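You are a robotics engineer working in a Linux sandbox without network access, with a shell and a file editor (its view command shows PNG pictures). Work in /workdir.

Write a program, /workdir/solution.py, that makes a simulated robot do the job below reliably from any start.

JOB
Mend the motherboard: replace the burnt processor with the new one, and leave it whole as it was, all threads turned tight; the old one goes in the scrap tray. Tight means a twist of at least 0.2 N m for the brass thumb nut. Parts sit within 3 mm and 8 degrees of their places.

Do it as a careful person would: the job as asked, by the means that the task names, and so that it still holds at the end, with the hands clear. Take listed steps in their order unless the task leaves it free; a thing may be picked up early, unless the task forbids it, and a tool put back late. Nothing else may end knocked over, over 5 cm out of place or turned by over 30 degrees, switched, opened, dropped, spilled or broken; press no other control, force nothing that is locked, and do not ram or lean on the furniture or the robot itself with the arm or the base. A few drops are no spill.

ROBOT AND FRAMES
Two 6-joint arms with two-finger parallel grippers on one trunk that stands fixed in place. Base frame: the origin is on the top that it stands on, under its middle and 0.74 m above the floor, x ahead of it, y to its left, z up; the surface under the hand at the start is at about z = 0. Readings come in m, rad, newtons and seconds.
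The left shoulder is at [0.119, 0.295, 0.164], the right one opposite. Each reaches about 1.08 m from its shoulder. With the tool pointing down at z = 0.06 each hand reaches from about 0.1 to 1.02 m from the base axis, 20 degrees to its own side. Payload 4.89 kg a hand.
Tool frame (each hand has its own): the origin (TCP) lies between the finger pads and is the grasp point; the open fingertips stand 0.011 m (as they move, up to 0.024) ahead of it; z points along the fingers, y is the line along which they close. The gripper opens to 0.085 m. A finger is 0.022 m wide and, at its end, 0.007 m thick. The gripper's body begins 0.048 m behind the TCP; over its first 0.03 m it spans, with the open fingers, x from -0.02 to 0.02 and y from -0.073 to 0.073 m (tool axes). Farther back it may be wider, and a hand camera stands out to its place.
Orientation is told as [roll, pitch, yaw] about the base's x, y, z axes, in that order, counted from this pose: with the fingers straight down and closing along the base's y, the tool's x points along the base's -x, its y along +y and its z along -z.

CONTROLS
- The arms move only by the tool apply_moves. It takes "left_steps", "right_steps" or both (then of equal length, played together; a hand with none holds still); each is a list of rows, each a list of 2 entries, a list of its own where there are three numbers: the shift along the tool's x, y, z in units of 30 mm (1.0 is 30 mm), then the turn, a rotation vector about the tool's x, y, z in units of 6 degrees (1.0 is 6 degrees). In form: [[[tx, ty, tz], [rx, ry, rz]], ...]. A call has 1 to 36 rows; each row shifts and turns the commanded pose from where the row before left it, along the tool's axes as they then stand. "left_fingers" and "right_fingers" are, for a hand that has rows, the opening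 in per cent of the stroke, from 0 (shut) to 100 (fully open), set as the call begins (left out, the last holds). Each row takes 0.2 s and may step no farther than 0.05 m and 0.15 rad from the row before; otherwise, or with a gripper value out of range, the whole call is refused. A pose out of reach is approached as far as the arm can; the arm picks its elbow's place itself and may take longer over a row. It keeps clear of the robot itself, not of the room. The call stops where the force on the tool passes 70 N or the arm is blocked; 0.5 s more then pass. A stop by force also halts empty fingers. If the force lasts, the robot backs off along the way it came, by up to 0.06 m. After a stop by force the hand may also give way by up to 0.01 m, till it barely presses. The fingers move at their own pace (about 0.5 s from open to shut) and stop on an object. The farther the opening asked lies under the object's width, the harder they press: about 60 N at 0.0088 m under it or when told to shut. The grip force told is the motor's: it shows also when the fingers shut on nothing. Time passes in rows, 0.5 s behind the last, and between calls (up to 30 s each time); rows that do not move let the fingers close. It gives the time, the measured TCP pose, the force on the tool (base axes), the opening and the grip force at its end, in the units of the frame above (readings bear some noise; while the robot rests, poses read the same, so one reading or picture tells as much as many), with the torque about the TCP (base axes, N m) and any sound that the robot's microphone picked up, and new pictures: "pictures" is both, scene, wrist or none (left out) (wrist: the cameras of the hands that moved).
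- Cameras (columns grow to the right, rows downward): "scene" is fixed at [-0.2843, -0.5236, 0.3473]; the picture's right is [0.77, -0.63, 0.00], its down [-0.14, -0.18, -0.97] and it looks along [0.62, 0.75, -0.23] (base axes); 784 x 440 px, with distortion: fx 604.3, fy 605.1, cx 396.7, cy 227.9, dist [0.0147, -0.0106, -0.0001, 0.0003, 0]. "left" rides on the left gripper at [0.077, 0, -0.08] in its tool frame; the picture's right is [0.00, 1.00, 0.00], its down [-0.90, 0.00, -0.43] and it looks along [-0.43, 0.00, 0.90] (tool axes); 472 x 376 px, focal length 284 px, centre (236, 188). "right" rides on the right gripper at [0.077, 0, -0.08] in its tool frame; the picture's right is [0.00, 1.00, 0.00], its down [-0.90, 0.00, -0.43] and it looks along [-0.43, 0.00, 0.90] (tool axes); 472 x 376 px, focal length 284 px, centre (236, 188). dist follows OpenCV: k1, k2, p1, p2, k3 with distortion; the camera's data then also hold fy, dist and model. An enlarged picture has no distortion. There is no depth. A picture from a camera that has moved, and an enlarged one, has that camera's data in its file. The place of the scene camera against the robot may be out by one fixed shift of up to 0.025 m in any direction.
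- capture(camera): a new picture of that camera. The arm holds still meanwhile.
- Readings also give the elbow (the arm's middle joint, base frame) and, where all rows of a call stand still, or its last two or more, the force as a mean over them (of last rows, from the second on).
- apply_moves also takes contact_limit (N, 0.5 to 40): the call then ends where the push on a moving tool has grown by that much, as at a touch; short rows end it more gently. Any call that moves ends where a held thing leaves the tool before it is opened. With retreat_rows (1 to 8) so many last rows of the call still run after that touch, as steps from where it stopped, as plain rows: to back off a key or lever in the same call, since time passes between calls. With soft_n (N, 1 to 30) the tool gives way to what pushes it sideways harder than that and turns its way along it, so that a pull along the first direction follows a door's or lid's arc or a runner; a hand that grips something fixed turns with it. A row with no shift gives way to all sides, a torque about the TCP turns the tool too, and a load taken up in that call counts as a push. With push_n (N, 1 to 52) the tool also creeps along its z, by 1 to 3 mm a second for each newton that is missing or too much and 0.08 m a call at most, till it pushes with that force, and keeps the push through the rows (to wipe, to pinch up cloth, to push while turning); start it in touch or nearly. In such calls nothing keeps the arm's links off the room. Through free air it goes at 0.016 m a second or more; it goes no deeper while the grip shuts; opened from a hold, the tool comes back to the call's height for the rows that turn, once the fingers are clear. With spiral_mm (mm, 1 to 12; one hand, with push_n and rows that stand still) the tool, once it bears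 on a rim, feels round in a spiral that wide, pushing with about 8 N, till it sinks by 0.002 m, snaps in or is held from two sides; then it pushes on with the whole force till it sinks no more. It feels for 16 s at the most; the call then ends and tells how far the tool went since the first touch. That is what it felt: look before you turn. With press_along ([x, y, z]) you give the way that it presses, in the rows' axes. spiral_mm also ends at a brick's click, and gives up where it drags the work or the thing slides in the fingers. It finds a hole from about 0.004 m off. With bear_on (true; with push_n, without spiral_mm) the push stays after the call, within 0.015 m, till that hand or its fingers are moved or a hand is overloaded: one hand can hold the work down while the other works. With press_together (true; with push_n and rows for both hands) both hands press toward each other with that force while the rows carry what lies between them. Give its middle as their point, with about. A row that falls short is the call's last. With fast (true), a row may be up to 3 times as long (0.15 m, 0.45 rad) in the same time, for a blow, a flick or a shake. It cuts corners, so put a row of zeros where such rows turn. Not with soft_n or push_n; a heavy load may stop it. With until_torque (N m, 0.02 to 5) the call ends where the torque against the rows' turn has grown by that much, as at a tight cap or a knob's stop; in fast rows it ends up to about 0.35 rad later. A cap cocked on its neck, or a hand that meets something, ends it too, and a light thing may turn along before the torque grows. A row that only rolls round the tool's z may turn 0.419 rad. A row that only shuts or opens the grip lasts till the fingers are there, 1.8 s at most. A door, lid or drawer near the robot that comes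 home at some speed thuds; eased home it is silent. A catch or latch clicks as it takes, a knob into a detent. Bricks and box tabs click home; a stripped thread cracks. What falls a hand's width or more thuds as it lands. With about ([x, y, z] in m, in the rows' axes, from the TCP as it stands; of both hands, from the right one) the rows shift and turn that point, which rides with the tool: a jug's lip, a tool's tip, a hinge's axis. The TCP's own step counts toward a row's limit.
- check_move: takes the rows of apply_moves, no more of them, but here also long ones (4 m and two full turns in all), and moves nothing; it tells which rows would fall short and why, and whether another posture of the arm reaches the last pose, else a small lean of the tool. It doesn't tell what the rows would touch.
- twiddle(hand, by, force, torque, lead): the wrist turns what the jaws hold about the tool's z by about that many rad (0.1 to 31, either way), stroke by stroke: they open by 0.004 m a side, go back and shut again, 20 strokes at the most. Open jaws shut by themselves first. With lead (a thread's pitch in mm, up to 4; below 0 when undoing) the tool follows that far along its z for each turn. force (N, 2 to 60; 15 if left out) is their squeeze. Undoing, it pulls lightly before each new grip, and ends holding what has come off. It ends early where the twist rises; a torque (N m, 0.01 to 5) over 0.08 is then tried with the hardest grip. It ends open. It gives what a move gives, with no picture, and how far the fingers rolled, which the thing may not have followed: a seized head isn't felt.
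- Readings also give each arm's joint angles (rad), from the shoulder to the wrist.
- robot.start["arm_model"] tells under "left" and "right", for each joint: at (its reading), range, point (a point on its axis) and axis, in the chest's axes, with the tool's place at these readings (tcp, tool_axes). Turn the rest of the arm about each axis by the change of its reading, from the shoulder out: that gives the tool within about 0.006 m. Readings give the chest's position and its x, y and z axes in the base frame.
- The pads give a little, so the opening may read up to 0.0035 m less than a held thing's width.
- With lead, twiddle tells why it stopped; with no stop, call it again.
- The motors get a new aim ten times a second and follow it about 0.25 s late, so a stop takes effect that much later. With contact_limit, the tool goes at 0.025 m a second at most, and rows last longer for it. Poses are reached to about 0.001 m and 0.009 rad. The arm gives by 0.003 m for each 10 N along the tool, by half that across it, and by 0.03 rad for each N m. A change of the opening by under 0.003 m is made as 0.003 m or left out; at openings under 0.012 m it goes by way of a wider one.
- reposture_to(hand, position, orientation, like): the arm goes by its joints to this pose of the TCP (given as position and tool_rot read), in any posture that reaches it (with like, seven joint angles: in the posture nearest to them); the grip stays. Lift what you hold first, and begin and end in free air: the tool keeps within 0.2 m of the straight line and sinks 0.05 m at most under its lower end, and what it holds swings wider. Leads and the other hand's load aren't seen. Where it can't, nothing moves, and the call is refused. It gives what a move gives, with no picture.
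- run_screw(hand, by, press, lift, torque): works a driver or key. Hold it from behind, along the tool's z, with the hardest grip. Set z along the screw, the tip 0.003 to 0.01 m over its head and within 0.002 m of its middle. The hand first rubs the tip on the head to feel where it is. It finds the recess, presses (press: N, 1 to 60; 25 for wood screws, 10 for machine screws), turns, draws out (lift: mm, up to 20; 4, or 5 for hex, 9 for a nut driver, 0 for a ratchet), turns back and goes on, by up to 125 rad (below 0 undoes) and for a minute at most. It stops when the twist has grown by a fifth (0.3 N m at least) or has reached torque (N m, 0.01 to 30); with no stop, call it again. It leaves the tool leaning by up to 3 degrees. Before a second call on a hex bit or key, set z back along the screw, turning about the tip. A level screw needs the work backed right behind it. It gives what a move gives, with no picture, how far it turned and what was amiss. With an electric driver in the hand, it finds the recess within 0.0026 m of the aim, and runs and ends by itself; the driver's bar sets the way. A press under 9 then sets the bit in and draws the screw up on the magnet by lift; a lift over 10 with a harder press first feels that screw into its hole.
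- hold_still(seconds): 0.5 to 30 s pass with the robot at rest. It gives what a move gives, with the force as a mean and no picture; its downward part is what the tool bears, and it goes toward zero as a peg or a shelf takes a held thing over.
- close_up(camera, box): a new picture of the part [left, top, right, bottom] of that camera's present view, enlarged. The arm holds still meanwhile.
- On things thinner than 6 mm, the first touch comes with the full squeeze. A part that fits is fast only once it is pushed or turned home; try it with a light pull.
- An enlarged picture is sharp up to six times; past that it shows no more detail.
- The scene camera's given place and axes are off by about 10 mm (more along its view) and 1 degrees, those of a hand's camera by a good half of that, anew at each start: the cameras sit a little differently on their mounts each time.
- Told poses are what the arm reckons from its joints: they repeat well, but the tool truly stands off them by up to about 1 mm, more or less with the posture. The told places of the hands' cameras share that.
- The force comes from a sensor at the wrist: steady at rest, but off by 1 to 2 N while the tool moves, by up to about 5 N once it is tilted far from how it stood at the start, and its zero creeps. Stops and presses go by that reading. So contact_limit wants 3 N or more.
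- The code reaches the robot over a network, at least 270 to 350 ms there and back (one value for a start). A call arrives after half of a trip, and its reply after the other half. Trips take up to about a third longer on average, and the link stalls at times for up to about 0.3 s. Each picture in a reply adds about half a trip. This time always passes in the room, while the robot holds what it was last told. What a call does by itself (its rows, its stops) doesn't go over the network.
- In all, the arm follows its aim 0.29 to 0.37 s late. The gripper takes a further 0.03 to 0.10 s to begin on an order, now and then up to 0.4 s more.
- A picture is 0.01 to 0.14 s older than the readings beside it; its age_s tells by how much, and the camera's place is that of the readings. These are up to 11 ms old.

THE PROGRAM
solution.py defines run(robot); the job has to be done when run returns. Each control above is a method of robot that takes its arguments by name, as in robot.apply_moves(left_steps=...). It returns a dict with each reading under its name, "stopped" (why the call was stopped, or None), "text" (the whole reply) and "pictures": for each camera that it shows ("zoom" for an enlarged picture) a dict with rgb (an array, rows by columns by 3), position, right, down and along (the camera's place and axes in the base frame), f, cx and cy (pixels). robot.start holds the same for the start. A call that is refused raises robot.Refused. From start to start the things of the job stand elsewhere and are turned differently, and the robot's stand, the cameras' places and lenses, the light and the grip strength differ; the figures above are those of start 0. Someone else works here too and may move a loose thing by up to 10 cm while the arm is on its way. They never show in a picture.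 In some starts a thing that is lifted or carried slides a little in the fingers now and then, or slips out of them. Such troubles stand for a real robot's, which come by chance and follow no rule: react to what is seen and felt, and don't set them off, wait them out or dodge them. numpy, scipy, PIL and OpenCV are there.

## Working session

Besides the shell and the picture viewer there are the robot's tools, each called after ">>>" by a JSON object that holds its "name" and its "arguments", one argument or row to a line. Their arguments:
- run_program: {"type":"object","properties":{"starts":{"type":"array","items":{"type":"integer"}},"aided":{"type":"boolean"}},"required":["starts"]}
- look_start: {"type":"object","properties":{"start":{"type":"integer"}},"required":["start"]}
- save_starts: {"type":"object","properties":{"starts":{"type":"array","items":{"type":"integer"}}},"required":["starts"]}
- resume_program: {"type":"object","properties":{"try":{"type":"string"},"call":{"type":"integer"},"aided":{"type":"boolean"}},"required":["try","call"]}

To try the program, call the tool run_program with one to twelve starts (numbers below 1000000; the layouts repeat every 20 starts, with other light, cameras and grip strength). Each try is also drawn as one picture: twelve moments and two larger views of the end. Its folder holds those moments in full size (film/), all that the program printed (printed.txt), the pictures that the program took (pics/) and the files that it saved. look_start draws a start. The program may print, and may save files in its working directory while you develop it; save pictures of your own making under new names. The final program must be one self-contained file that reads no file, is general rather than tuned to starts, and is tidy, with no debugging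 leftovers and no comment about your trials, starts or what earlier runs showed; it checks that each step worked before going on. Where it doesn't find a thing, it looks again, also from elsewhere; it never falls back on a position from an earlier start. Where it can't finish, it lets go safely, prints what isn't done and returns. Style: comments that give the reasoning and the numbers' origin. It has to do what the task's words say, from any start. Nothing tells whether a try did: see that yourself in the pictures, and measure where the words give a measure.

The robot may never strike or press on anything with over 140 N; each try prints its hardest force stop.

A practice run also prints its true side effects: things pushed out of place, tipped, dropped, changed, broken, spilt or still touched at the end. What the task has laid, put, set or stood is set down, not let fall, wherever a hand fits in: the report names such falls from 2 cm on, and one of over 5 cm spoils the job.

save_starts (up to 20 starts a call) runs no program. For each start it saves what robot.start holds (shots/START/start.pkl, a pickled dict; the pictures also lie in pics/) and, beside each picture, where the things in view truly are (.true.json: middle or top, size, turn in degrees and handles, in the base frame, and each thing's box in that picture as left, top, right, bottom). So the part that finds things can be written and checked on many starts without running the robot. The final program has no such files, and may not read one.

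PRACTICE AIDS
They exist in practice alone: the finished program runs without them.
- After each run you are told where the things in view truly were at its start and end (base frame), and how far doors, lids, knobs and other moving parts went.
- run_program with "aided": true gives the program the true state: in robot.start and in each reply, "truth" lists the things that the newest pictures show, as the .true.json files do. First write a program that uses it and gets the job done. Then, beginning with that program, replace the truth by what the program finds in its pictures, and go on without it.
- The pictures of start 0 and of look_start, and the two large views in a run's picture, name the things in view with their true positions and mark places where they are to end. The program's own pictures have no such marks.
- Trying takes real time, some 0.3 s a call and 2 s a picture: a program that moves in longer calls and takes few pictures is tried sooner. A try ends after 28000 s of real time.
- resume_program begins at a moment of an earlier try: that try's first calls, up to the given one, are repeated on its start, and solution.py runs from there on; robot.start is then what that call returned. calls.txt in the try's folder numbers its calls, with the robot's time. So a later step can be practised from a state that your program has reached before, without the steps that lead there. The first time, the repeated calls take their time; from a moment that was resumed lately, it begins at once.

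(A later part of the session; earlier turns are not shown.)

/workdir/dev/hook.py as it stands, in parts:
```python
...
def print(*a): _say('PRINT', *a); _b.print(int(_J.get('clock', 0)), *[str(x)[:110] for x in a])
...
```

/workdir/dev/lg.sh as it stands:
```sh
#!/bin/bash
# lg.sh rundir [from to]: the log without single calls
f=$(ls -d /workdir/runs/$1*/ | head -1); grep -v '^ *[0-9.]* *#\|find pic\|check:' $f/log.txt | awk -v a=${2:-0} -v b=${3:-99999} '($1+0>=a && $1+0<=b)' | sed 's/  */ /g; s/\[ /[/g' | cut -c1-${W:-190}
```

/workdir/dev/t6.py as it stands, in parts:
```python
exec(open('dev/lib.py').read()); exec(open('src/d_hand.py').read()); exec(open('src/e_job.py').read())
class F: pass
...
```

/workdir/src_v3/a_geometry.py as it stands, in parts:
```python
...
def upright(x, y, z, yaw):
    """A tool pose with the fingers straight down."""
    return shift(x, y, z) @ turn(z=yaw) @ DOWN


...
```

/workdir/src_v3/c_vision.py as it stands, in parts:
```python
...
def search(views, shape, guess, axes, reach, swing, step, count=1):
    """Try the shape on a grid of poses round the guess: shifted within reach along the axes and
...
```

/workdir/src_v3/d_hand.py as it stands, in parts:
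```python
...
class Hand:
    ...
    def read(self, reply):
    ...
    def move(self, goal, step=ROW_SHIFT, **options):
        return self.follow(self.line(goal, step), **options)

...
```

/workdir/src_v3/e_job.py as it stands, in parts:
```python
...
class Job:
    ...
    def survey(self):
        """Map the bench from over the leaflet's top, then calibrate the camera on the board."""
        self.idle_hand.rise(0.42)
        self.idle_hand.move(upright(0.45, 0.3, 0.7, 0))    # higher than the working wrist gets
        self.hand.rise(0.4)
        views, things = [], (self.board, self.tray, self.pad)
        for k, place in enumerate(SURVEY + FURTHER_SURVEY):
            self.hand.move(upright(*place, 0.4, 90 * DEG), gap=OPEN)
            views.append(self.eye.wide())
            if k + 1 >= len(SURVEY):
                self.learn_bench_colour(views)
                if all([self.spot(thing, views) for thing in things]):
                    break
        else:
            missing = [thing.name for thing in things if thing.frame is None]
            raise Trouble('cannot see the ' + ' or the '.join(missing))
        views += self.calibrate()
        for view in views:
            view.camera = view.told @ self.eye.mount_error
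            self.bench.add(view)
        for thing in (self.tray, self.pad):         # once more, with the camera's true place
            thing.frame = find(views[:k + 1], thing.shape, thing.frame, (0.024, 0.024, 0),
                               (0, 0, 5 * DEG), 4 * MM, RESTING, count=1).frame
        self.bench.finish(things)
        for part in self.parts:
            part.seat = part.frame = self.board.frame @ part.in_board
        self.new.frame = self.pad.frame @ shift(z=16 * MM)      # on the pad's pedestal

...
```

View /workdir/pics/m.png

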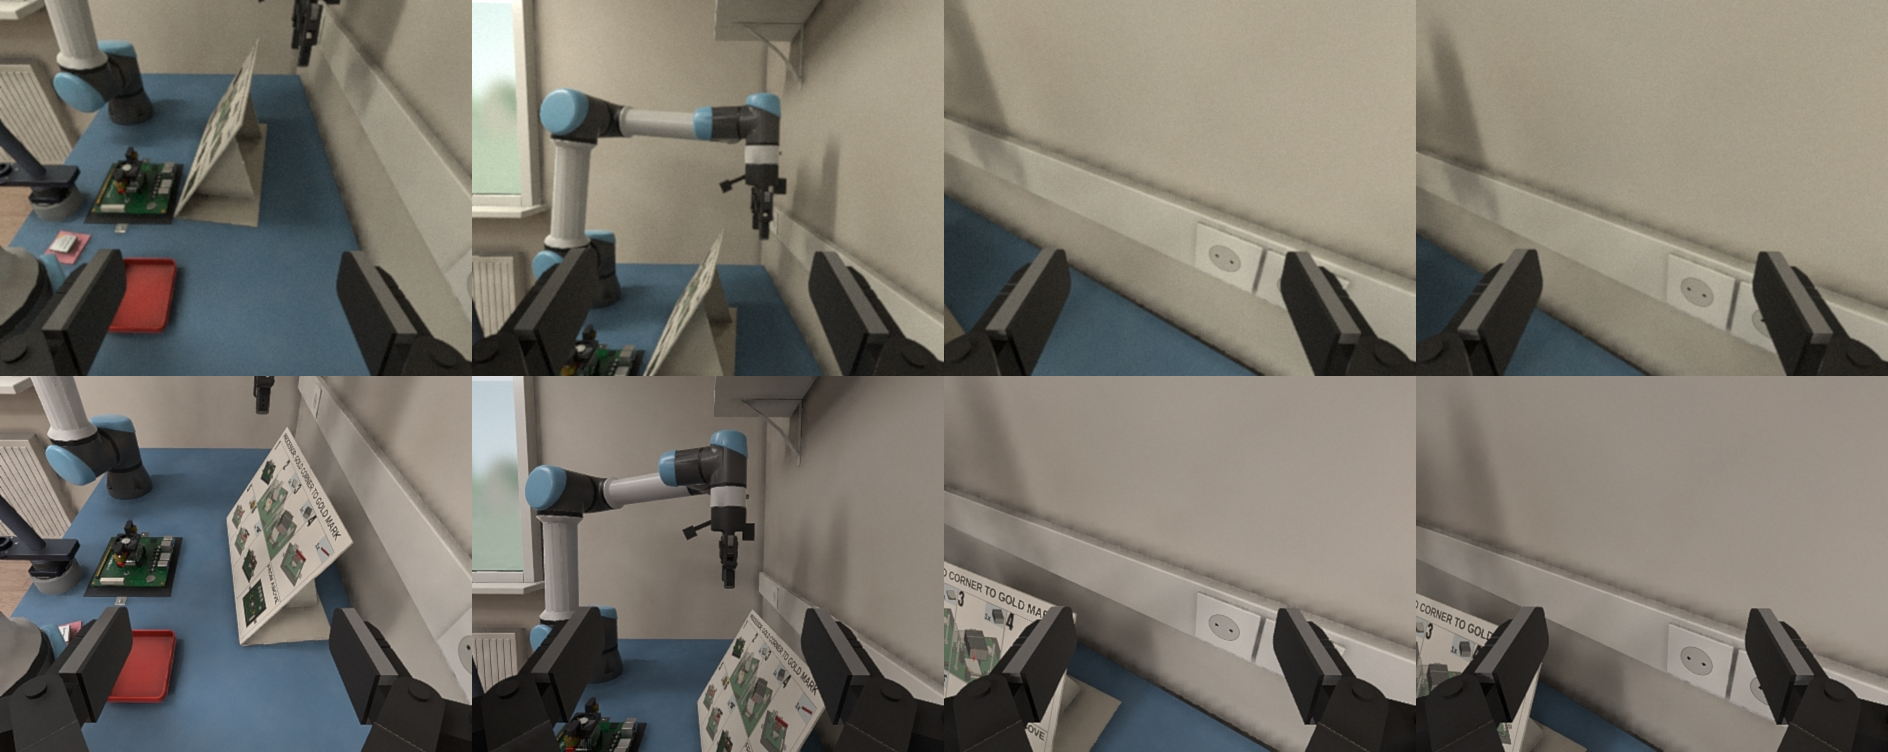

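```bash
cd /workdir && cat dev/ed.py && python3 - <<'E'
import re
p='src/e_job.py'; s=open(p).read()
s=s.replace("""        self.idle_hand.move(upright(0.45, 0.3, 0.7, 0))    # higher than the working wrist gets
""","""        self.idle_hand.move(upright(0.45, 0.2, 0.5, 0))     # its wrist stays 0.1 m under the wall shelf
""")
open(p,'w').write(s)
E
dev/lg.sh 017_start11 400 720
```

```text
def edit(p):
    global s,path
    path='/workdir/'+p; s=open(path).read()
def rep(a,b,n=1):
    global s
    assert s.count(a)==n,(a,s.count(a)); s=s.replace(a,b)
def between(a,b,new):
    global s
    i=s.index(a); j=s.index(b,i); s=s[:i]+new+s[j:]
def save(): open(path,'w').write(s)
 406.4 GRIP burnt processor [164.7 49.6 25.8][-0.1 -0. 0. ] in tool [0.7 -0.1 19.7] T [165 50 29] y-90.0 t0
 417.0 SIGHT scrap tray True [250.3 -219.9 -0.1][-0.1 0. -90.1] T [250 -220 13] y-90.0 t0
 417.0 SET_DOWN burnt processor
 425.9 LOCATE scrap tray
 431.5 SIGHT scrap tray True [250.1 -220.4 0.1][-0.1 0. -90.1] T [250 -220 13] y-90.0 t0
 431.5 LOCATE burnt processor
 437.7 SIGHT burnt processor True [249.8 -219.7 3.9][-0. 0. -89.9] T [250 -220 7] y-180.0 t0
 437.7 PUT_ON new processor
 437.7 PICK new processor
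 437.7 LOCATE new processor
 444.8 SIGHT new processor True [43.7 -143.1 16.2][0. 0. 28.7] T [44 -143 19] y-61.0 t0
 453.1 GRIP new processor [43.6 -143.8 16.1][-0. -0. 28.1] in tool [0.6 0. 23.2] T [43 -143 19] y-62.0 t0
 455.7 PRINT The new processor has slipped out of the fingers.
 457.3 PICK new processor
 457.3 LOCATE new processor
 457.3 PRINT Looking for the new processor.
 461.6 SUSPECTS pic 258 [[41, -143, 0], [121, -1, 25], [164, 50, 25]] T [45 -144 19] y-62.0 t0
 485.4 INSPECT new processor True at [41. -143. 0.] pic 270 mid [44.7 -144.4 18.2] tilt 2 col 0.90 met 0.85 t 3 T [45 -144 19] y-62.0 t0
 499.5 GRIP new processor [44. -143.8 15.1][-0. -0. 27.6] in tool [-1.2 0.3 25.5] T [45 -145 19] y-62.0 t2
 501.9 OFFER new processor
 509.1 HELD new processor change [0.6 -0.2 -0. ][0.1 0. 0.1] middle [164.7 50.2 46.8][-0.2 -0.2 0.3] T [164 49 48] y-89.0 t2
 514.1 PRINT The new processor has slipped out of the fingers.
 515.7 PICK new processor
 515.7 LOCATE new processor
 515.7 PRINT Looking for the new processor.
 519.6 SUSPECTS pic 289 [[165, 50, 25], [126, 47, 25], [118, 64, 0]] T [165 50 29] y-90.0 t0
 541.9 INSPECT new processor True at [165. 50. 25.] pic 301 mid [165. 50.2 28.6] tilt 1 col 0.62 met 0.85 t 3 T [165 50 29] y-90.0 t0
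 556.2 GRIP new processor [164.9 50.3 25.5][-0. -0. 0.] in tool [0. -0. 19.5] T [165 50 29] y-90.0 t0
 558.9 OFFER new processor
 560.6 HELD new processor change [-0.1 0.2 -0. ][-0.1 0. 0. ] middle [164.8 50.1 47.1][-0.1 -0. 0. ] T [165 50 47] y-90.0 t0
 568.2 HELD new processor change [-0.5 -0.1 -0.2][-0.1 0. 0.1] middle [164.8 50. 28.4][0.2 0. 0.1] T [165 50 29] y-90.0 t0
 581.4 MISFIT new processor 0.26 [0.2 -0.1 -0.2][-0.2 -0. 0.2] T [165 50 29] y-90.0 t0
 581.4 PUT_ON heat sink
 581.4 PICK heat sink
 581.4 LOCATE heat sink
 588.6 SIGHT heat sink True [360.2 260.5 0.2][0.1 0. 0.2] T [360 260 13] y-90.0 t0
 596.5 GRIP heat sink [359.9 260.4 0.3][0. -0. 0.3] in tool [-0.1 0.3 32.4] T [360 260 13] y-90.0 t0
 599.0 OFFER heat sink
 606.5 HELD heat sink change [0.3 2.9 -7.2][3.5 0.1 -0.1] middle [165.6 51.9 56.3][3.6 0.2 0.2] T [166 50 56] y-90.0 t0
 615.4 HELD heat sink change [-0.2 -3. 0.2][-3.9 -0.1 0.1] middle [165. 49.1 49.7][-3.6 -0.3 -0.1] T [165 49 49] y-90.0 t4
 624.1 HELD heat sink change [0. 0.1 0.1][0. -0. -0.1] middle [165.6 50.3 45.9][-3.2 0.6 0.2] T [166 50 46] y-90.0 t3
 637.6 MISFIT heat sink 0.67 [0.2 -0.1 0.6][0.1 -0. 0.1] T [165 50 45] y-90.0 t0
 637.6 PUT_ON clamp bar
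 637.6 PICK clamp bar
 637.6 LOCATE clamp bar
 645.6 SIGHT clamp bar True [360.1 -339.7 0. ][-0. -0. -0.5] T [360 -340 5] y-90.0 t0
 653.7 GRIP clamp bar [360.1 -339.9 0. ][0. 0. -0.5] in tool [0. -0.1 27.4] T [360 -340 5] y-90.0 t0
 656.1 OFFER clamp bar
 666.1 HELD clamp bar change [-0. -0.3 -0.4][-0.7 0. -0.3] middle [165. 50.2 109.3][-0.4 0.1 -0.3] T [165 51 108] y-90.0 t0
 678.1 HELD clamp bar change [-0.1 0.2 0. ][-0.1 -0. 0.2] middle [164.8 50.6 61.7][-0.2 0. -0.2] T [165 51 61] y-90.0 t1
 696.4 HELD clamp bar change [-0.3 0.1 -0. ][-0.1 -0. 0.1] middle [164.8 49.4 61.1][-0.2 -0.6 -0.8] T [165 49 61] y-91.0 t1
 710.0 MISFIT clamp bar 1.49 [0.3 -0.4 0.8][-0.3 -3.5 -0.7] T [165 50 61] y-91.0 t0
 710.0 SCREW_ON first thumb nut
 710.0 PUT_ON first thumb nut
 710.0 PICK first thumb nut
 710.0 LOCATE first thumb nut
 717.1 SIGHT first thumb nut True [159.8 -100.3 0.1][0. 0. -0.2] T [271 210 8] y75.0 t0 [160 -100 8] y63.0 t0
```

```bash
cd /workdir && dev/lg.sh 017_start12 380 700; dev/lg.sh 017_start12 950 1010
```

```text
 384.4 GRIP heat sink [165.3 50. 31.9][0.1 -0. 0.2] in tool [0.7 0.2 33.1] T [165 50 44] y-90.0 t0
 387.0 FREE_PLACE heat sink
 387.0 PLACE [510. -180. 0.][0. 0. 0.2]
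 387.0 SET_DOWN heat sink
 392.8 PRINT The heat sink has slipped out of the fingers.
 394.4 LOCATE heat sink
 394.4 PRINT Looking for the heat sink.
 398.1 SUSPECTS pic 230 [[167, -145, 0], [169, -165, 25], [64, -115, 0]] T [168 -146 13] y-86.0 t0
 423.7 INSPECT heat sink True at [167. -145. -0.] pic 242 mid [168.3 -145.8 13.8] tilt 4 col 0.82 met 0.73 t 13 T [168 -146 13] y-86.0 t0
 423.7 PICK heat sink
 423.7 LOCATE heat sink
 442.3 SIGHT heat sink False [169.1 -145.9 0. ][0. 0. 4.6] T [130 -231 13] y-83.0 t0
 442.3 PRINT Looking for the heat sink.
 446.8 SUSPECTS pic 250 [[130, -231, 0], [64, -116, 0], [80, -135, 0]] T [130 -231 13] y-83.0 t0
 472.3 INSPECT heat sink True at [130. -231. 0.] pic 262 mid [130.1 -231. 13.1] tilt 0 col 0.86 met 0.87 t 13 T [130 -231 13] y-83.0 t0
 504.9 GRIP heat sink [130.6 -230.7 0.2][-0.1 0. 7.7] in tool [3.1 0.2 32.9] T [130 -231 13] y-83.0 t0
 507.3 FREE_PLACE heat sink
 507.3 PLACE [340. -430. 0.][0. 0. 7.7]
 507.3 SET_DOWN heat sink
 522.6 LOCATE heat sink
 531.0 SIGHT heat sink True [339.8 -429.8 0.2][0.1 -0. 7.7] T [340 -430 13] y-83.0 t0
 531.0 SCRAP 
 531.0 LOCATE scrap tray
 536.6 SIGHT scrap tray True [253. -219.9 0. ][0. -0. -92.] T [253 -220 13] y-92.0 t0
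 536.6 PICK burnt processor
 536.6 LOCATE burnt processor
 542.3 SIGHT burnt processor True [165. 49.7 26. ][-0. -0. 0.1] T [165 50 29] y-90.0 t0
 550.5 GRIP burnt processor [165.4 49.7 25.9][-0. -0. -0.3] in tool [0.2 -0.1 19.5] T [165 50 29] y-90.0 t0
 560.9 SIGHT scrap tray True [253. -219.8 -0. ][0. 0. -92.] T [253 -220 13] y-92.0 t0
 560.9 SET_DOWN burnt processor
 569.6 LOCATE scrap tray
 575.2 SIGHT scrap tray True [253. -219.7 0.1][-0. -0. -92.] T [253 -220 13] y-92.0 t0
 575.2 LOCATE burnt processor
 581.4 SIGHT burnt processor True [256. -219.5 3.9][0. 0. -91.7] T [256 -219 7] y178.0 t0
 581.4 PUT_ON new processor
 581.4 PICK new processor
 581.4 LOCATE new processor
 587.4 SIGHT new processor True [65.8 -118.6 16.3][0.1 0.2 -8.4] T [66 -118 19] y-99.0 t0
 595.5 GRIP new processor [65.7 -118.3 16.2][-0. 0. -8.2] in tool [0.3 0.3 23.5] T [66 -118 19] y-98.0 t0
 598.0 OFFER new processor
 604.8 HELD new processor change [0.1 -0.5 4. ][-24.5 0.3 -0.2] middle [166. 50.8 50.5][-24.8 0.3 -0.3] T [166 50 51] y-90.0 t25
 604.8 FREE_PLACE new processor
 604.8 PLACE [500. -180. 0.][0. 0. -0.4]
 604.8 SET_DOWN new processor
 622.5 PICK new processor
 622.5 LOCATE new processor
 622.5 PRINT Looking for the new processor.
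 626.9 SUSPECTS pic 345 [[500, -181, 0]] T [500 -180 3] y-89.0 t0
 645.6 INSPECT new processor True at [500. -181. -0.] pic 357 mid [500.2 -180.4 2.3] tilt 2 col 1.00 met 0.82 t 3 T [500 -180 3] y-89.0 t0
 662.4 GRIP new processor [500.4 -180.2 -0.2][-0.1 -0. 0.8] in tool [-0.5 0. 23.4] T [500 -180 3] y-89.0 t0
 664.8 OFFER new processor
 675.5 HELD new processor change [-0. -0.1 0. ][-0.1 -0.1 -0. ] middle [165. 50.1 47.2][-0.1 -0.5 0.3] T [165 50 47] y-90.0 t0
 684.7 HELD new processor change [0.4 0.1 0. ][-0.1 -0.1 0. ] middle [165.4 50.5 28.9][0.1 -0.1 0.3] T [165 50 29] y-90.0 t0
 697.8 MISFIT new processor 0.71 [0.4 0.1 -0.5][-0.1 -0.6 0.3] T [165 50 29] y-90.0 t0
 697.8 PUT_ON heat sink
 697.8 PICK heat sink
 697.8 LOCATE heat sink
 959.8 SIGHT second thumb nut False [160.4 210.3 0. ][0. -0. 45.1] T [160 210 8] y114.0 t0 [165 0 73] y-165.0 t0
 959.8 PRINT Looking for the second thumb nut.
 966.3 SUSPECTS pic 543 [[160, 211, 0], [159, 186, 25]] T [160 210 8] y114.0 t0 [165 0 73] y-165.0 t0
 980.0 INSPECT second thumb nut True at [160. 211. -0.] pic 555 mid [160. 210.3 7. ] tilt 2 col 0.45 met 0.81 t 3 T [160 210 8] y114.0 t0 [165 0 73] y-165.0 t0
 994.0 GRIP second thumb nut [160.2 210.4 0.1][0.1 0. 90. ] in tool [0.9 -0.1 25.8] T [160 211 8] y114.0 t0 [165 0 73] y-165.0 t0
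 996.5 OFFER second thumb nut
1001.7 HELD second thumb nut change [-0.2 0.2 -0. ][-0.4 -0. -0. ] middle [164.2 100.4 111.6][-0.2 -0. 0.1] T [164 100 112] y24.0 t0 [165 0 73] y-165.0 t0
```

```bash
cd /workdir && for s in 11 12 13 14; do echo == $s; dev/lg.sh 017_start$s | grep -E 'MISFIT|GRIP new|GRIP burnt|HELD (clamp|new|heat|fan)' | cut -c1-170; done
```

```text
== 11
 406.4 GRIP burnt processor [164.7 49.6 25.8][-0.1 -0. 0. ] in tool [0.7 -0.1 19.7] T [165 50 29] y-90.0 t0
 453.1 GRIP new processor [43.6 -143.8 16.1][-0. -0. 28.1] in tool [0.6 0. 23.2] T [43 -143 19] y-62.0 t0
 499.5 GRIP new processor [44. -143.8 15.1][-0. -0. 27.6] in tool [-1.2 0.3 25.5] T [45 -145 19] y-62.0 t2
 509.1 HELD new processor change [0.6 -0.2 -0. ][0.1 0. 0.1] middle [164.7 50.2 46.8][-0.2 -0.2 0.3] T [164 49 48] y-89.0 t2
 556.2 GRIP new processor [164.9 50.3 25.5][-0. -0. 0.] in tool [0. -0. 19.5] T [165 50 29] y-90.0 t0
 560.6 HELD new processor change [-0.1 0.2 -0. ][-0.1 0. 0. ] middle [164.8 50.1 47.1][-0.1 -0. 0. ] T [165 50 47] y-90.0 t0
 568.2 HELD new processor change [-0.5 -0.1 -0.2][-0.1 0. 0.1] middle [164.8 50. 28.4][0.2 0. 0.1] T [165 50 29] y-90.0 t0
 581.4 MISFIT new processor 0.26 [0.2 -0.1 -0.2][-0.2 -0. 0.2] T [165 50 29] y-90.0 t0
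 606.5 HELD heat sink change [0.3 2.9 -7.2][3.5 0.1 -0.1] middle [165.6 51.9 56.3][3.6 0.2 0.2] T [166 50 56] y-90.0 t0
 615.4 HELD heat sink change [-0.2 -3. 0.2][-3.9 -0.1 0.1] middle [165. 49.1 49.7][-3.6 -0.3 -0.1] T [165 49 49] y-90.0 t4
 624.1 HELD heat sink change [0. 0.1 0.1][0. -0. -0.1] middle [165.6 50.3 45.9][-3.2 0.6 0.2] T [166 50 46] y-90.0 t3
 637.6 MISFIT heat sink 0.67 [0.2 -0.1 0.6][0.1 -0. 0.1] T [165 50 45] y-90.0 t0
 666.1 HELD clamp bar change [-0. -0.3 -0.4][-0.7 0. -0.3] middle [165. 50.2 109.3][-0.4 0.1 -0.3] T [165 51 108] y-90.0 t0
 678.1 HELD clamp bar change [-0.1 0.2 0. ][-0.1 -0. 0.2] middle [164.8 50.6 61.7][-0.2 0. -0.2] T [165 51 61] y-90.0 t1
 696.4 HELD clamp bar change [-0.3 0.1 -0. ][-0.1 -0. 0.1] middle [164.8 49.4 61.1][-0.2 -0.6 -0.8] T [165 49 61] y-91.0 t1
 710.0 MISFIT clamp bar 1.49 [0.3 -0.4 0.8][-0.3 -3.5 -0.7] T [165 50 61] y-91.0 t0
1117.9 HELD fan change [-0. -0.3 -0.2][-0. -0.1 -0. ] middle [163.9 49.5 106. ][-0. -0.1 0.2] T [164 49 106] y-90.0 t0
1127.2 HELD fan change [0.1 0.1 0.1][-0.1 0. 0. ] middle [164.8 50.3 84. ][-0.2 0. 0.2] T [165 50 84] y-90.0 t0
1130.6 HELD fan change [0. -0.2 -0. ][0.1 -0. -0. ] middle [165.1 51.1 83.7][0.1 -0. 0.2] T [165 51 84] y-90.0 t0
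1144.6 MISFIT fan 1.59 [0.3 0.4 1.1][-0.5 -0.1 0.1] T [165 50 84] y-90.0 t0
1164.5 HELD fan change [0.1 0.1 0. ][0.2 0. -0. ] middle [164.6 50.9 105.4][0.1 0. 0.1] T [165 50 106] y-90.0 t0
1173.9 HELD fan change [-0.2 0.3 -0. ][-0.1 -0.1 0.1] middle [164.7 50.3 84.2][-0.5 -0.4 0.1] T [165 50 85] y-90.0 t0
1177.2 HELD fan change [-0.1 -0.1 -0. ][-0. 0.1 -0.1] middle [165.1 51.1 83.7][-0.1 -0.1 0.1] T [165 51 84] y-90.0 t0
1191.2 MISFIT fan 1.3 [0.4 0.4 0.8][-0.5 -0.1 -0.2] T [165 50 84] y-90.0 t0
== 12
 550.5 GRIP burnt processor [165.4 49.7 25.9][-0. -0. -0.3] in tool [0.2 -0.1 19.5] T [165 50 29] y-90.0 t0
 595.5 GRIP new processor [65.7 -118.3 16.2][-0. 0. -8.2] in tool [0.3 0.3 23.5] T [66 -118 19] y-98.0 t0
 604.8 HELD new processor change [0.1 -0.5 4. ][-24.5 0.3 -0.2] middle [166. 50.8 50.5][-24.8 0.3 -0.3] T [166 50 51] y-90.0 t25
 662.4 GRIP new processor [500.4 -180.2 -0.2][-0.1 -0. 0.8] in tool [-0.5 0. 23.4] T [500 -180 3] y-89.0 t0
 675.5 HELD new processor change [-0. -0.1 0. ][-0.1 -0.1 -0. ] middle [165. 50.1 47.2][-0.1 -0.5 0.3] T [165 50 47] y-90.0 t0
 684.7 HELD new processor change [0.4 0.1 0. ][-0.1 -0.1 0. ] middle [165.4 50.5 28.9][0.1 -0.1 0.3] T [165 50 29] y-90.0 t0
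 697.8 MISFIT new processor 0.71 [0.4 0.1 -0.5][-0.1 -0.6 0.3] T [165 50 29] y-90.0 t0
 727.7 HELD heat sink change [-0.1 0.3 0.3][0.5 0. 0. ] middle [164.9 50.6 64.7][0.3 -0.2 0.4] T [165 51 64] y-90.0 t0
 737.1 HELD heat sink change [-0.1 -0.2 -0.2][0.1 0. -0. ] middle [165.3 49.9 45. ][0. 0.1 -0. ] T [165 50 45] y-90.0 t0
 750.5 MISFIT heat sink 0.8 [0.5 -0.2 0.5][0.3 -0.3 -0.1] T [165 50 45] y-90.0 t0
 778.5 HELD clamp bar change [-0.2 -0.2 -0.1][0. -0. 0.2] middle [164.9 50.3 108.7][0.1 -0. 0.2] T [165 51 108] y-90.0 t0
 791.0 HELD clamp bar change [-0.2 0. -0.1][-0.3 -0. 0.1] middle [164.7 50.4 60.9][-0.3 -0.5 0.2] T [165 51 61] y-90.0 t0
 804.3 MISFIT clamp bar 1.24 [0.4 0.6 0.6][-0. -4.9 0. ] T [165 51 61] y-90.0 t0
1273.3 HELD fan change [0.3 0.3 0.1][-0. 0. -0.1] middle [164.8 49.7 106.4][-0.1 0.1 0.4] T [165 49 107] y-90.0 t0
1282.8 HELD fan change [-0.1 -0.5 -0.3][0.1 -0. 0. ] middle [164.9 50.1 83.8][-0.1 0.1 -0.1] T [165 50 84] y-90.0 t0
1286.2 HELD fan change [-0. 0.1 0.1][0. -0.1 -0. ] middle [165. 50.5 82.5][0. -0. -0.1] T [165 50 83] y-90.0 t0
1300.0 MISFIT fan 0.62 [0.3 0. -0.3][-0.1 -0.5 -0.3] T [165 50 83] y-90.0 t0
== 13
 381.6 GRIP burnt processor [165.4 49.6 25.9][-0. -0. -0.6] in tool [-0. -0.2 20.2] T [165 50 29] y-90.0 t0
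 424.6 GRIP new processor [76. -166. 16.][-0. -0. 18.4] in tool [0.7 -0.1 19.3] T [76 -165 19] y-71.0 t0
 433.3 HELD new processor change [-0.2 -0. 0.2][0.3 -0. -0.1] middle [164.9 50.2 46.7][0.3 -0.2 -0.2] T [165 51 46] y-90.0 t0
 441.8 HELD new processor change [0.2 -0.2 -0.1][0.2 -0.1 -0.1] middle [165.3 50. 31.2][0. 0. -0.2] T [165 51 31] y-90.0 t0
 459.9 HELD new processor change [0.1 0.9 -0.1][-1.1 -0.1 0. ] middle [165.1 50. 28.7][-0.8 0.1 -1.5] T [165 50 29] y-91.0 t0
 472.3 MISFIT new processor 0.19 [0.2 0. -0.1][0.2 -0.1 -1.1] T [165 50 29] y-91.0 t0
 499.6 HELD heat sink change [-0.4 -0. 0.1][-0. -0.1 0.1] middle [164.8 49.5 64.7][0.1 0.2 -0. ] T [165 49 64] y-90.0 t0
 508.3 HELD heat sink change [0.3 0.2 0.4][0.5 0. 0. ] middle [165.4 50.1 45. ][0.6 0.2 0. ] T [165 50 45] y-90.0 t0
 520.7 MISFIT heat sink 1.2 [0.7 0.1 0.7][0.6 -0.6 -0. ] T [165 50 45] y-90.0 t0
 545.0 HELD clamp bar change [-0.1 -0.3 0. ][0.2 -0. -0.1] middle [162.9 48.7 109.4][0.3 -0.1 0. ] T [163 49 109] y-90.0 t0
 556.5 HELD clamp bar change [-0. 0.2 0. ][-0.1 -0. 0.1] middle [165.5 50. 60.4][-0.2 0.2 0. ] T [165 50 61] y-90.0 t0
 568.8 MISFIT clamp bar 2.9 [0.2 0.3 1.9][0.7 2. 0.1] T [165 50 61] y-90.0 t0
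 588.5 HELD clamp bar change [-0.5 -0.1 -1.6][-0.2 -0. -0. ] middle [163.9 50.1 107.5][-0.3 0. -0.1] T [164 51 106] y-90.0 t2
 599.7 HELD clamp bar change [0.1 -0. 0. ][0. 0. -0.1] middle [165.7 50.2 61.9][0.1 -0.2 -0.1] T [166 51 61] y-90.0 t2
 610.8 HELD clamp bar change [0.3 -0.1 -0.1][-0.2 0. -0.1] middle [164.2 48.5 61.8][-0.1 -1.9 -0.1] T [164 49 61] y-90.0 t0
 623.1 MISFIT clamp bar 1.58 [-1.1 -0.9 0.9][0.3 3.1 0.1] T [164 49 61] y-90.0 t0
1010.5 HELD fan change [-0. 0.3 0.2][0.2 -0. -0. ] middle [164.6 50.5 106.7][0. 0. -0.] T [164 50 107] y-90.0 t0
1019.4 HELD fan change [-0.2 -0.1 -0. ][-0. -0. 0.] middle [165. 50. 84.2][0.1 -0. -0. ] T [165 50 84] y-90.0 t0
1022.5 HELD fan change [0.4 0. -0.1][-0. -0.1 -0.2] middle [165.3 50.9 83.8][0.2 -0.1 -0.1] T [165 51 84] y-90.0 t0
1035.1 MISFIT fan 1.64 [0.3 0.4 1.2][-0.3 -0.2 -0.2] T [165 50 84] y-90.0 t0
1054.1 HELD fan change [-0. -0.2 -0.2][-0. 0.1 0. ] middle [165. 48.9 105.7][0.1 -0. 0. ] T [165 49 106] y-90.0 t0
1062.7 HELD fan change [0.1 0.2 0.2][0.1 -0.1 0. ] middle [165.5 50.1 84.3][0.1 -0. 0. ] T [165 50 84] y-90.0 t0
1065.8 HELD fan change [-0. -0. -0.1][-0.1 0. 0. ] middle [165.4 50.7 83.9][-0.1 0.1 0.1] T [165 51 84] y-90.0 t0
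1069.0 HELD fan change [0.1 0. 0.1][-0.1 -0. -0. ] middle [165.2 50.1 82.7][-0. 0.1 0. ] T [165 50 83] y-90.0 t0
1082.3 MISFIT fan 0.35 [0.1 -0.1 0. ][-0.3 -0. -0.2] T [165 50 83] y-90.0 t0
== 14
 384.7 GRIP burnt processor [164.9 50.4 25.8][-0. -0. -0.1] in tool [-0.2 0.1 19.4] T [165 50 29] y-90.0 t0
 427.6 GRIP new processor [36.3 -174.2 15.9][0. -0. 23.1] in tool [1.2 0.1 23.2] T [36 -174 19] y-67.0 t0
 436.3 HELD new processor change [0. 0.1 0.1][0.1 -0. 0. ] middle [166.2 50.8 46.9][0.1 0.1 -0. ] T [166 51 47] y-90.0 t0
 444.7 HELD new processor change [-0.2 0.2 0.1][-0. -0.1 0.1] middle [165.3 50.5 30.7][-0. 0.1 0.1] T [165 50 30] y-90.0 t0
 449.9 HELD new processor change [0.1 -0.2 -0.1][0.1 -0. 0. ] middle [164.8 49.9 28.9][0.2 -0.3 -0. ] T [165 50 29] y-90.0 t0
 462.4 MISFIT new processor 0.47 [-0.4 -0.3 -0.3][-0.3 -0.2 -0.1] T [165 50 29] y-90.0 t0
 489.8 HELD heat sink change [-0.3 -0.1 -0.2][-0. -0. 0.] middle [165.7 50.2 63.6][-0.3 -0.2 -0. ] T [166 49 64] y-90.0 t0
 498.6 HELD heat sink change [0.4 0.3 0.2][0.4 0.1 0. ] middle [165.4 51.1 44.8][0.4 0.2 -0. ] T [165 50 45] y-90.0 t0
 511.5 MISFIT heat sink 0.51 [0. 0.1 0.3][0.2 -0.3 -0.1] T [165 50 45] y-90.0 t0
 535.9 HELD clamp bar change [0.1 -0.1 -0.2][-0.1 0. -0.1] middle [164.4 49. 110.5][0.1 0.2 0.2] T [164 49 110] y-90.0 t0
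 547.6 HELD clamp bar change [-0.2 -0. -0.1][-0.2 -0. -0.1] middle [164.8 51. 60.6][-0.1 0.2 -0.3] T [165 51 61] y-90.0 t0
 560.1 MISFIT clamp bar 1.82 [0.1 0.6 1.4][-0.1 -3.4 -0.5] T [165 51 61] y-90.0 t0
 579.6 HELD clamp bar change [0.1 0.1 0.1][0.1 0.1 -0.1] middle [164.9 50.8 108.1][0.1 0. -0. ] T [165 51 107] y-90.0 t0
 591.1 HELD clamp bar change [-0.2 -0.1 -0.1][-0.2 0. 0. ] middle [164.8 50.5 61.5][-0.4 0.4 0.3] T [165 50 61] y-90.0 t0
 599.6 HELD clamp bar change [0.2 -0.1 0. ][-0.1 0.1 0. ] middle [164.6 49.3 61.2][-0.2 1.2 0.1] T [164 49 61] y-90.0 t0
 612.7 MISFIT clamp bar 1.73 [-0.3 -0.9 0.8][0.4 -4.1 -0. ] T [164 49 61] y-90.0 t0
1038.4 HELD fan change [-0.2 0.1 -0. ][0.1 -0. 0. ] middle [166. 50.1 105.7][0.2 -0.2 0.3] T [166 49 106] y-90.0 t0
1047.5 HELD fan change [-0. -0.3 -0.2][-0.2 -0. -0. ] middle [165.3 50.8 83.8][-0.2 0.1 -0.2] T [165 50 84] y-90.0 t0
1050.7 HELD fan change [0.2 0.2 0.2][0.1 0. -0.1] middle [165.4 51.6 83.8][0.1 -0.1 -0.2] T [165 50 84] y-90.0 t0
1064.1 MISFIT fan 1.45 [0.2 0.3 1.3][-0.1 0. -0.2] T [165 50 84] y-90.0 t0
```

```bash
cd /workdir && python3 - <<'E'
import glob,re,collections,numpy as np
st=collections.defaultdict(list)
for d in sorted(glob.glob('runs/017*/log.txt')):
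    last=None
    for l in open(d):
        m=re.search(r'find pic (\d+) .* col (\S+) met (\S+)',l)
        if m: last=(int(m[1]),float(m[2]),float(m[3])); continue
        m=re.search(r' (SIGHT|GRIP|MISFIT|NUT) (first|second)? ?([a-z ]*?) ?(True|False|\[|-?\d)',l)
        if m and last: st[(m[1],m[3])].append((last[1],last[2],d[14:16],last[0]))
for k,v in sorted(st.items()):
    c=np.array([x[:2] for x in v]); print(k,len(v),'col min %.2f med %.2f'%(c[:,0].min(),np.median(c[:,0])),'met min %.2f med %.2f'%(c[:,1].min(),np.median(c[:,1])),min(v)[2:],min(v,key=lambda x:x[1])[2:])
E
dev/lg.sh 017_start13 610 1100 | grep -E 'NUT|TWIST|SCREW' | cut -c1-120
```

```text
('GRIP', 'burnt processor') 4 col min 0.59 med 0.68 met min 0.64 med 0.70 ('11', 223) ('12', 301)
('GRIP', 'clamp bar') 10 col min 0.69 med 0.73 met min 0.75 med 0.82 ('12', 199) ('12', 199)
('GRIP', 'fan') 10 col min 0.78 med 0.89 met min 0.80 med 0.85 ('11', 620) ('11', 587)
('GRIP', 'heat sink') 9 col min 0.62 med 0.77 met min 0.83 med 0.89 ('13', 194) ('12', 221)
('GRIP', 'new processor') 7 col min 0.73 med 0.89 met min 0.74 med 0.81 ('11', 308) ('11', 308)
('GRIP', 'thumb nut') 16 col min -0.07 med 0.70 met min 0.73 med 0.80 ('12', 564) ('12', 119)
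('MISFIT', 'clamp bar') 6 col min 0.93 med 0.95 met min 0.72 med 0.80 ('13', 368) ('12', 449)
('MISFIT', 'fan') 6 col min 0.94 med 0.96 met min 0.77 med 0.84 ('13', 618) ('12', 706)
('MISFIT', 'heat sink') 4 col min 0.74 med 0.78 met min 0.87 med 0.90 ('13', 304) ('12', 417)
('MISFIT', 'new processor') 4 col min 0.78 med 0.80 met min 0.83 med 0.85 ('13', 272) ('12', 385)
('NUT', '') 71 col min 0.65 med 0.86 met min 0.74 med 0.84 ('14', 397) ('12', 646)
('SIGHT', 'burnt processor') 12 col min 0.33 med 1.00 met min 0.70 med 0.83 ('14', 239) ('12', 294)
('SIGHT', 'clamp bar') 14 col min 0.97 med 1.00 met min 0.67 med 0.83 ('14', 339) ('12', 192)
('SIGHT', 'fan') 14 col min 0.88 med 0.93 met min 0.78 med 0.84 ('13', 587) ('12', 41)
('SIGHT', 'heat sink') 13 col min -0.08 med 0.85 met min 0.15 med 0.90 ('12', 246) ('12', 246)
('SIGHT', 'new processor') 4 col min 1.00 med 1.00 met min 0.79 med 0.82 ('11', 245) ('11', 245)
('SIGHT', 'scrap tray') 16 col min 0.55 med 0.99 met min 0.84 med 0.91 ('14', 226) ('14', 226)
('SIGHT', 'thumb nut') 16 col min -0.07 med 1.00 met min 0.78 med 0.82 ('12', 538) ('12', 538)
 623.1 SCREW_ON first thumb nut
 668.9 NUT 4.78 T [270 199 8] y70.0 t0 [165 0 78] y98.0 t0
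 683.3 NUT 3.72 T [270 199 8] y70.0 t0 [165 0 77] y125.0 t0
 699.0 NUT 3.33 T [270 199 8] y70.0 t0 [165 0 76] y153.0 t0
 713.4 NUT 2.08 T [270 199 8] y70.0 t0 [165 0 75] y179.0 t0
 728.6 NUT 1.15 T [270 199 8] y70.0 t0 [165 0 74] y-153.0 t0
 742.0 NUT 0.53 T [270 199 8] y70.0 t0 [165 0 74] y-15.0 t0
 745.1 SCREW_ON second thumb nut
 789.3 NUT 5.0 T [165 100 78] y98.0 t0 [165 0 74] y-15.0 t0
 805.0 NUT 4.07 T [165 100 77] y125.0 t0 [165 0 74] y-15.0 t0
 818.1 NUT 2.99 T [165 100 76] y152.0 t0 [165 0 74] y-15.0 t0
 832.7 NUT 2.26 T [165 100 75] y-180.0 t0 [165 0 74] y-15.0 t0
 847.8 NUT 1.36 T [165 100 74] y-151.0 t0 [165 0 74] y-15.0 t0
 861.5 NUT 0.64 T [165 100 74] y-56.0 t0 [165 0 74] y-15.0 t0
 864.7 TWIST_TIGHT second thumb nut
 909.2 NUT -0.45 T [165 100 73] y-24.0 t0 [165 0 74] y-15.0 t0
 911.3 TWIST_TIGHT first thumb nut
 949.8 NUT 0.09 T [165 100 73] y-24.0 t0 [165 0 73] y-168.0 t0
 951.8 TWIST_TIGHT second thumb nut
 983.9 NUT -0.33 T [165 100 73] y-23.0 t0 [165 0 73] y-168.0 t0
```

```bash
cd /workdir && grep -H 'heard' runs/0{14,15,16,17}*/log.txt | sed 's/  */ /g; s/runs.//; s/.log.txt//; s/\/ hardest.*//' | grep -v 'thud' | cut -c1-200; echo; grep -H "push_n': [2-5][0-9]" runs/0{13,14,15,16,17}*/log.txt | sed 's/  */ /g; s/runs.//; s/.log.txt//; s/\/ hardest.*//' | cut -c1-200
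```

```text
014_start4: 90.0 #48 apply 8 [165.1 50.4 121.2] [-0.3 0.3 90. ] F [0.1, -0.1, -0.9] Mz -0.02 gap 55.2 45.9 >> heard: pop
015_start0: 92.9 #48 apply 7 [165.8 150.7 117.8] [-0.1 0. 89.8] F [0.1, 0.1, -0.4] Mz -0.02 gap 54.7 50.2 >> heard: pop
015_start1: 92.2 #48 apply 7 [164.9 50.2 119.8] [ 0.2 0.3 90.2] F [-0.6, 0.0, -0.8] Mz -0.02 gap 55.2 46.0 >> heard: pop
015_start2: 96.9 #48 apply 8 [164.6 -50.3 120.2] [-0.2 0.1 90.1] F [0.0, 1.1, -0.3] Mz -0.02 gap 55.0 36.2 >> heard: pop
015_start3: 94.1 #48 apply 8 [165.1 50.8 120.8] [-0.1 0. 90.2] F [-0.8, -0.7, -1.1] Mz -0.03 gap 54.9 37.8 >> heard: pop
015_start5: 93.3 #48 apply 7 [165.1 -49.8 119.3] [-0.2 0. 90. ] F [0.0, -0.2, -0.6] Mz -0.01 gap 54.8 44.0 >> heard: pop
015_start6: 95.2 #48 apply 7 [165. 50.4 119.9] [ 0.2 0.1 89.9] F [0.1, -0.1, -0.5] Mz 0.0 gap 55.3 44.8 >> heard: pop
015_start6:1074.5 #558 apply 8 {'push_n': 40} [165.1 50. 90.9] [-0.1 -0.1 90.4] F [-5.9, -10.1, 39.8] Mz -0.04 gap 55.3 44.9 >> heard: snap
015_start7: 97.5 #48 apply 7 [165. -49.7 120. ] [-0.1 0.1 90.1] F [0.3, 0.5, -1.2] Mz -0.01 gap 54.8 37.4 >> heard: pop
015_start7:1212.2 #654 apply 8 {'push_n': 25} [165.2 -49.7 90.6] [ 0.2 -0.1 89.9] F [-3.8, -5.8, 22.9] Mz 0.01 gap 54.8 39.4 >> heard: snap
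015_start8: 94.0 #48 apply 7 [165.2 50.1 119.8] [ 0.2 0.1 90.2] F [0.0, -0.2, -0.2] Mz 0.0 gap 55.2 43.2 >> heard: pop
015_start8:1181.4 #648 apply 8 {'push_n': 25} [165.2 50.6 91. ] [ 0. -0.4 90. ] F [-3.6, -7.3, 24.1] Mz 0.02 gap 54.7 43.7 >> heard: snap
016_start0: 90.5 #47 apply 6 [165.6 150. 110.7] [ 0.2 -0.2 90.3] F [0.1, 0.2, -0.2] Mz 0.0 gap 55.1 50.1 >> heard: pop
016_start10: 89.3 #48 apply 6 [165.3 50.6 111. ] [ 0. -0.1 89.9] F [0.1, 0.2, -1.2] Mz 0.0 gap 54.7 47.9 >> heard: pop
016_start10:1036.1 #569 apply 8 {'push_n': 25} [165.2 50.5 89.5] [ 0.1 -0.3 90. ] F [-1.7, -4.7, 22.1] Mz -0.02 gap 54.7 49.1 >> heard: snap
016_start2: 96.1 #48 apply 6 [164.6 -49.8 110.4] [ 0.1 0.1 89.9] F [0.5, 0.6, -0.8] Mz -0.02 gap 55.0 36.2 >> heard: pop
016_start3: 90.9 #47 apply 6 [164.2 51.2 110.8] [ 0.3 0.1 90.1] F [-0.6, -0.2, -0.8] Mz 0.0 gap 55.2 37.7 >> heard: pop
016_start4: 91.7 #48 apply 6 [164.6 50.5 110.4] [ 0.1 -0.2 90.1] F [0.0, 0.2, -0.9] Mz -0.02 gap 54.7 45.1 >> heard: pop
016_start5: 91.2 #47 apply 6 [165.5 -49.6 110.3] [ 0.5 -0.2 90.1] F [-0.7, 0.0, -0.7] Mz 0.0 gap 54.8 43.1 >> heard: pop
016_start5:1157.0 #679 apply 8 {'push_n': 25} [165.2 -49.2 90.3] [-0.2 -0.1 89.7] F [-3.5, -5.7, 25.5] Mz 0.01 gap 55.1 43.9 >> heard: snap
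016_start6: 93.0 #47 apply 6 [164.9 49.5 110.3] [ 0.2 0.1 90.3] F [-0.6, 0.1, -1.3] Mz -0.01 gap 55.3 44.2 >> heard: pop
017_start11: 75.8 #49 apply 6 [165. 50.3 110.1] [ 0.3 0.1 89.6] F [-0.3, 0.2, -0.2] Mz -0.02 gap 55.2 48.9 >> heard: pop 
017_start12: 75.9 #49 apply 6 [165. 51. 110.5] [ 0.2 0. 90.3] F [-0.1, -0.2, -1.0] Mz -0.01 gap 55.1 49.9 >> heard: pop 
017_start12:1286.2 #695 apply 8 {'push_n': 25} [164.9 50.4 90. ] [ 0. 0.3 89.8] F [-3.3, -6.6, 24.0] Mz -0.01 gap 54.9 52.3 >> heard: snap 
017_start13: 70.2 #49 apply 6 [164.9 50. 110.2] [ 0. 0. 90.2] F [-0.4, 0.2, -0.4] Mz 0.0 gap 55.2 36.5 >> the left wrist leant on something, up to 6 N / heard: pop 
017_start13:1069.0 #607 apply 8 {'push_n': 40} [164.8 50.7 89.5] [-0.4 0.5 90.2] F [-8.3, -8.4, 40.1] Mz -0.03 gap 55.2 39.1 >> the left wrist leant on something, up to 7 N / heard: snap 
017_start14: 72.5 #49 apply 6 [165.3 50.7 110.6] [ 0.4 0.2 90.1] F [0.5, -0.1, 0.0] Mz -0.01 gap 54.8 49.5 >> heard: pop 

015_start6:1071.1 #556 apply 8 {'push_n': 25} [165.5 50.5 92.2] [-0.1 0.2 90.5] F [-3.5, -2.3, 23.5] Mz 0.01 gap 55.3 44.9 
015_start6:1074.5 #558 apply 8 {'push_n': 40} [165.1 50. 90.9] [-0.1 -0.1 90.4] F [-5.9, -10.1, 39.8] Mz -0.04 gap 55.3 44.9 >> heard: snap
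015_start7:1212.2 #654 apply 8 {'push_n': 25} [165.2 -49.7 90.6] [ 0.2 -0.1 89.9] F [-3.8, -5.8, 22.9] Mz 0.01 gap 54.8 39.4 >> heard: snap
015_start8:1181.4 #648 apply 8 {'push_n': 25} [165.2 50.6 91. ] [ 0. -0.4 90. ] F [-3.6, -7.3, 24.1] Mz 0.02 gap 54.7 43.7 >> heard: snap
016_start10:1036.1 #569 apply 8 {'push_n': 25} [165.2 50.5 89.5] [ 0.1 -0.3 90. ] F [-1.7, -4.7, 22.1] Mz -0.02 gap 54.7 49.1 >> heard: snap
016_start5:1157.0 #679 apply 8 {'push_n': 25} [165.2 -49.2 90.3] [-0.2 -0.1 89.7] F [-3.5, -5.7, 25.5] Mz 0.01 gap 55.1 43.9 >> heard: snap
017_start11:1130.6 #598 apply 8 {'push_n': 25} [165.1 50.8 90.8] [-0.2 0.1 90.2] F [-1.6, -4.7, 24.1] Mz -0.03 gap 54.7 49.7 >> hardest press of base, trunk or arm so far: 63 N / stops so far: 1
017_start11:1177.2 #631 apply 8 {'push_n': 25} [165.3 51. 90.6] [-0.5 0.4 89.9] F [-1.8, -3.4, 26.9] Mz -0.04 gap 54.7 49.3 >> hardest press of base, trunk or arm so far: 63 N / stops so far: 1
017_start12:1286.2 #695 apply 8 {'push_n': 25} [164.9 50.4 90. ] [ 0. 0.3 89.8] F [-3.3, -6.6, 24.0] Mz -0.01 gap 54.9 52.3 >> heard: snap 
017_start13:1022.5 #572 apply 8 {'push_n': 25} [164.9 50.6 90.2] [-0.2 -0.2 90. ] F [-2.5, -3.7, 23.6] Mz 0.0 gap 54.7 36.5 >> the left wrist leant on something, up to 7 N 
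017_start13:1065.8 #605 apply 8 {'push_n': 25} [165.1 51.3 90.7] [-0.4 0.7 90.2] F [-4.1, -6.3, 24.3] Mz 0.0 gap 55.2 38.9 >> the left wrist leant on something, up to 7 N 
017_start13:1069.0 #607 apply 8 {'push_n': 40} [164.8 50.7 89.5] [-0.4 0.5 90.2] F [-8.3, -8.4, 40.1] Mz -0.03 gap 55.2 39.1 >> the left wrist leant on something, up to 7 N / heard: snap 
017_start14:1050.7 #585 apply 8 {'push_n': 25} [165.6 51.4 90.3] [ 0.2 -0.2 89.7] F [-1.6, -3.7, 23.2] Mz 0.01 gap 54.8 49.6 >> hardest press of base, trunk or arm so far: 60 N / stops so far: 1
```

```bash
cd /workdir && python3 dev/show.py 4 1 017_start12:538 017_start12:564 017_start14:239 017_start14:226 2>&1 | tail -3; cat dev/show.py dev/lib.py
```

```text
exec(open('/workdir/dev/lib.py').read())
# show.py cols scale run:n ...
ims=[]
for a in sys.argv[3:]:
    r,n=a.split(':'); v=pic(r,int(n)); im=draw(v,[],1,'')
    k=float(sys.argv[2])*472/im.shape[1]; im=cv2.resize(im,None,fx=k,fy=k,interpolation=cv2.INTER_AREA if k<1 else cv2.INTER_CUBIC); cv2.putText(im,a,(3,13),0,.45,(255,255,255)); ims.append(im)
mont(ims,int(sys.argv[1]))
import sys, glob, json, pickle, time
exec(''.join(open('/workdir/src/'+f).read() for f in ('a_geometry.py','b_shapes.py','c_vision.py')))
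np.set_printoptions(precision=4,suppress=True,linewidth=170)
MOUNT=pose(np.array([[0,1,0],[-0.9026,0,-0.4305],[-0.4305,0,0.9026]]).T,[0.077,0,-0.08])
def load(path,fix=np.eye(4),gap=.085,bench=(-.22,-.14)):
    c=json.load(open(path.replace('.png','.json'))); c['rgb']=cv2.imread(path)[...,::-1]
    v=View(c,np.eye(4),gap,fix,np.array(bench)); v.tool=v.told@inv(MOUNT); v.raw=c['rgb']; v.name=path; return v
def draw(v,items,sc=1.0,text=''):
    im=cv2.resize(np.clip(255*(np.asarray(v.raw)[...,::-1]/255.)**.7,0,255).astype(np.uint8),None,fx=sc,fy=sc,interpolation=cv2.INTER_CUBIC)
    for shape,T in items:
        for u in v.outline(shape,T)[1]: cv2.circle(im,tuple(np.round(((u+.5)*sc-.5)*16).astype(int)),14,(0,255,255),-1,cv2.LINE_AA,4)
    cv2.putText(im,text,(3,13),0,.45,(255,255,255)); return im
def mont(ims,cols,out='/workdir/pics/m.png'):
    H=max(i.shape[0] for i in ims);W=max(i.shape[1] for i in ims)
    M=np.zeros(((len(ims)+cols-1)//cols*H,cols*W,3),np.uint8)
    for k,i in enumerate(ims): M[k//cols*H:k//cols*H+i.shape[0],k%cols*W:k%cols*W+i.shape[1]]=i
    cv2.imwrite(out,M)
def six(T): return '%s %s'%(np.round(T[:3,3]*1e3,2),np.round(rotation_vector(T)/DEG,2))
import re
def pic(run,n):
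    """the picture of call n in the log of a run, as a View with that run's calibration"""
    d=glob.glob('/workdir/runs/%s*/'%run)[0]; calls=[]; gap=.085
    for l in open(d+'log.txt'):
        m=re.search(r' gap ([\d.]+)',l)
        if m: gap=float(m[1])/1e3
        m=re.search(r'#(\d+) (capture|close_up)',l)
        if m: calls.append((int(m[1]),gap))
    files=sorted((f for f in glob.glob(d+'pics/*.png') if '/000_' not in f),key=lambda f:int(f.split('/')[-1].split('_')[0]))
    k=[c[0] for c in calls].index(n); cal=np.load(d+'cal.npz')
    v=load(files[k],cal['e'],calls[k][1],cal['c']); v.board=cal['b']
    try: v.truth=json.load(open(files[k].replace('.png','.true.json')))
    except Exception: v.truth=None
    return v
```

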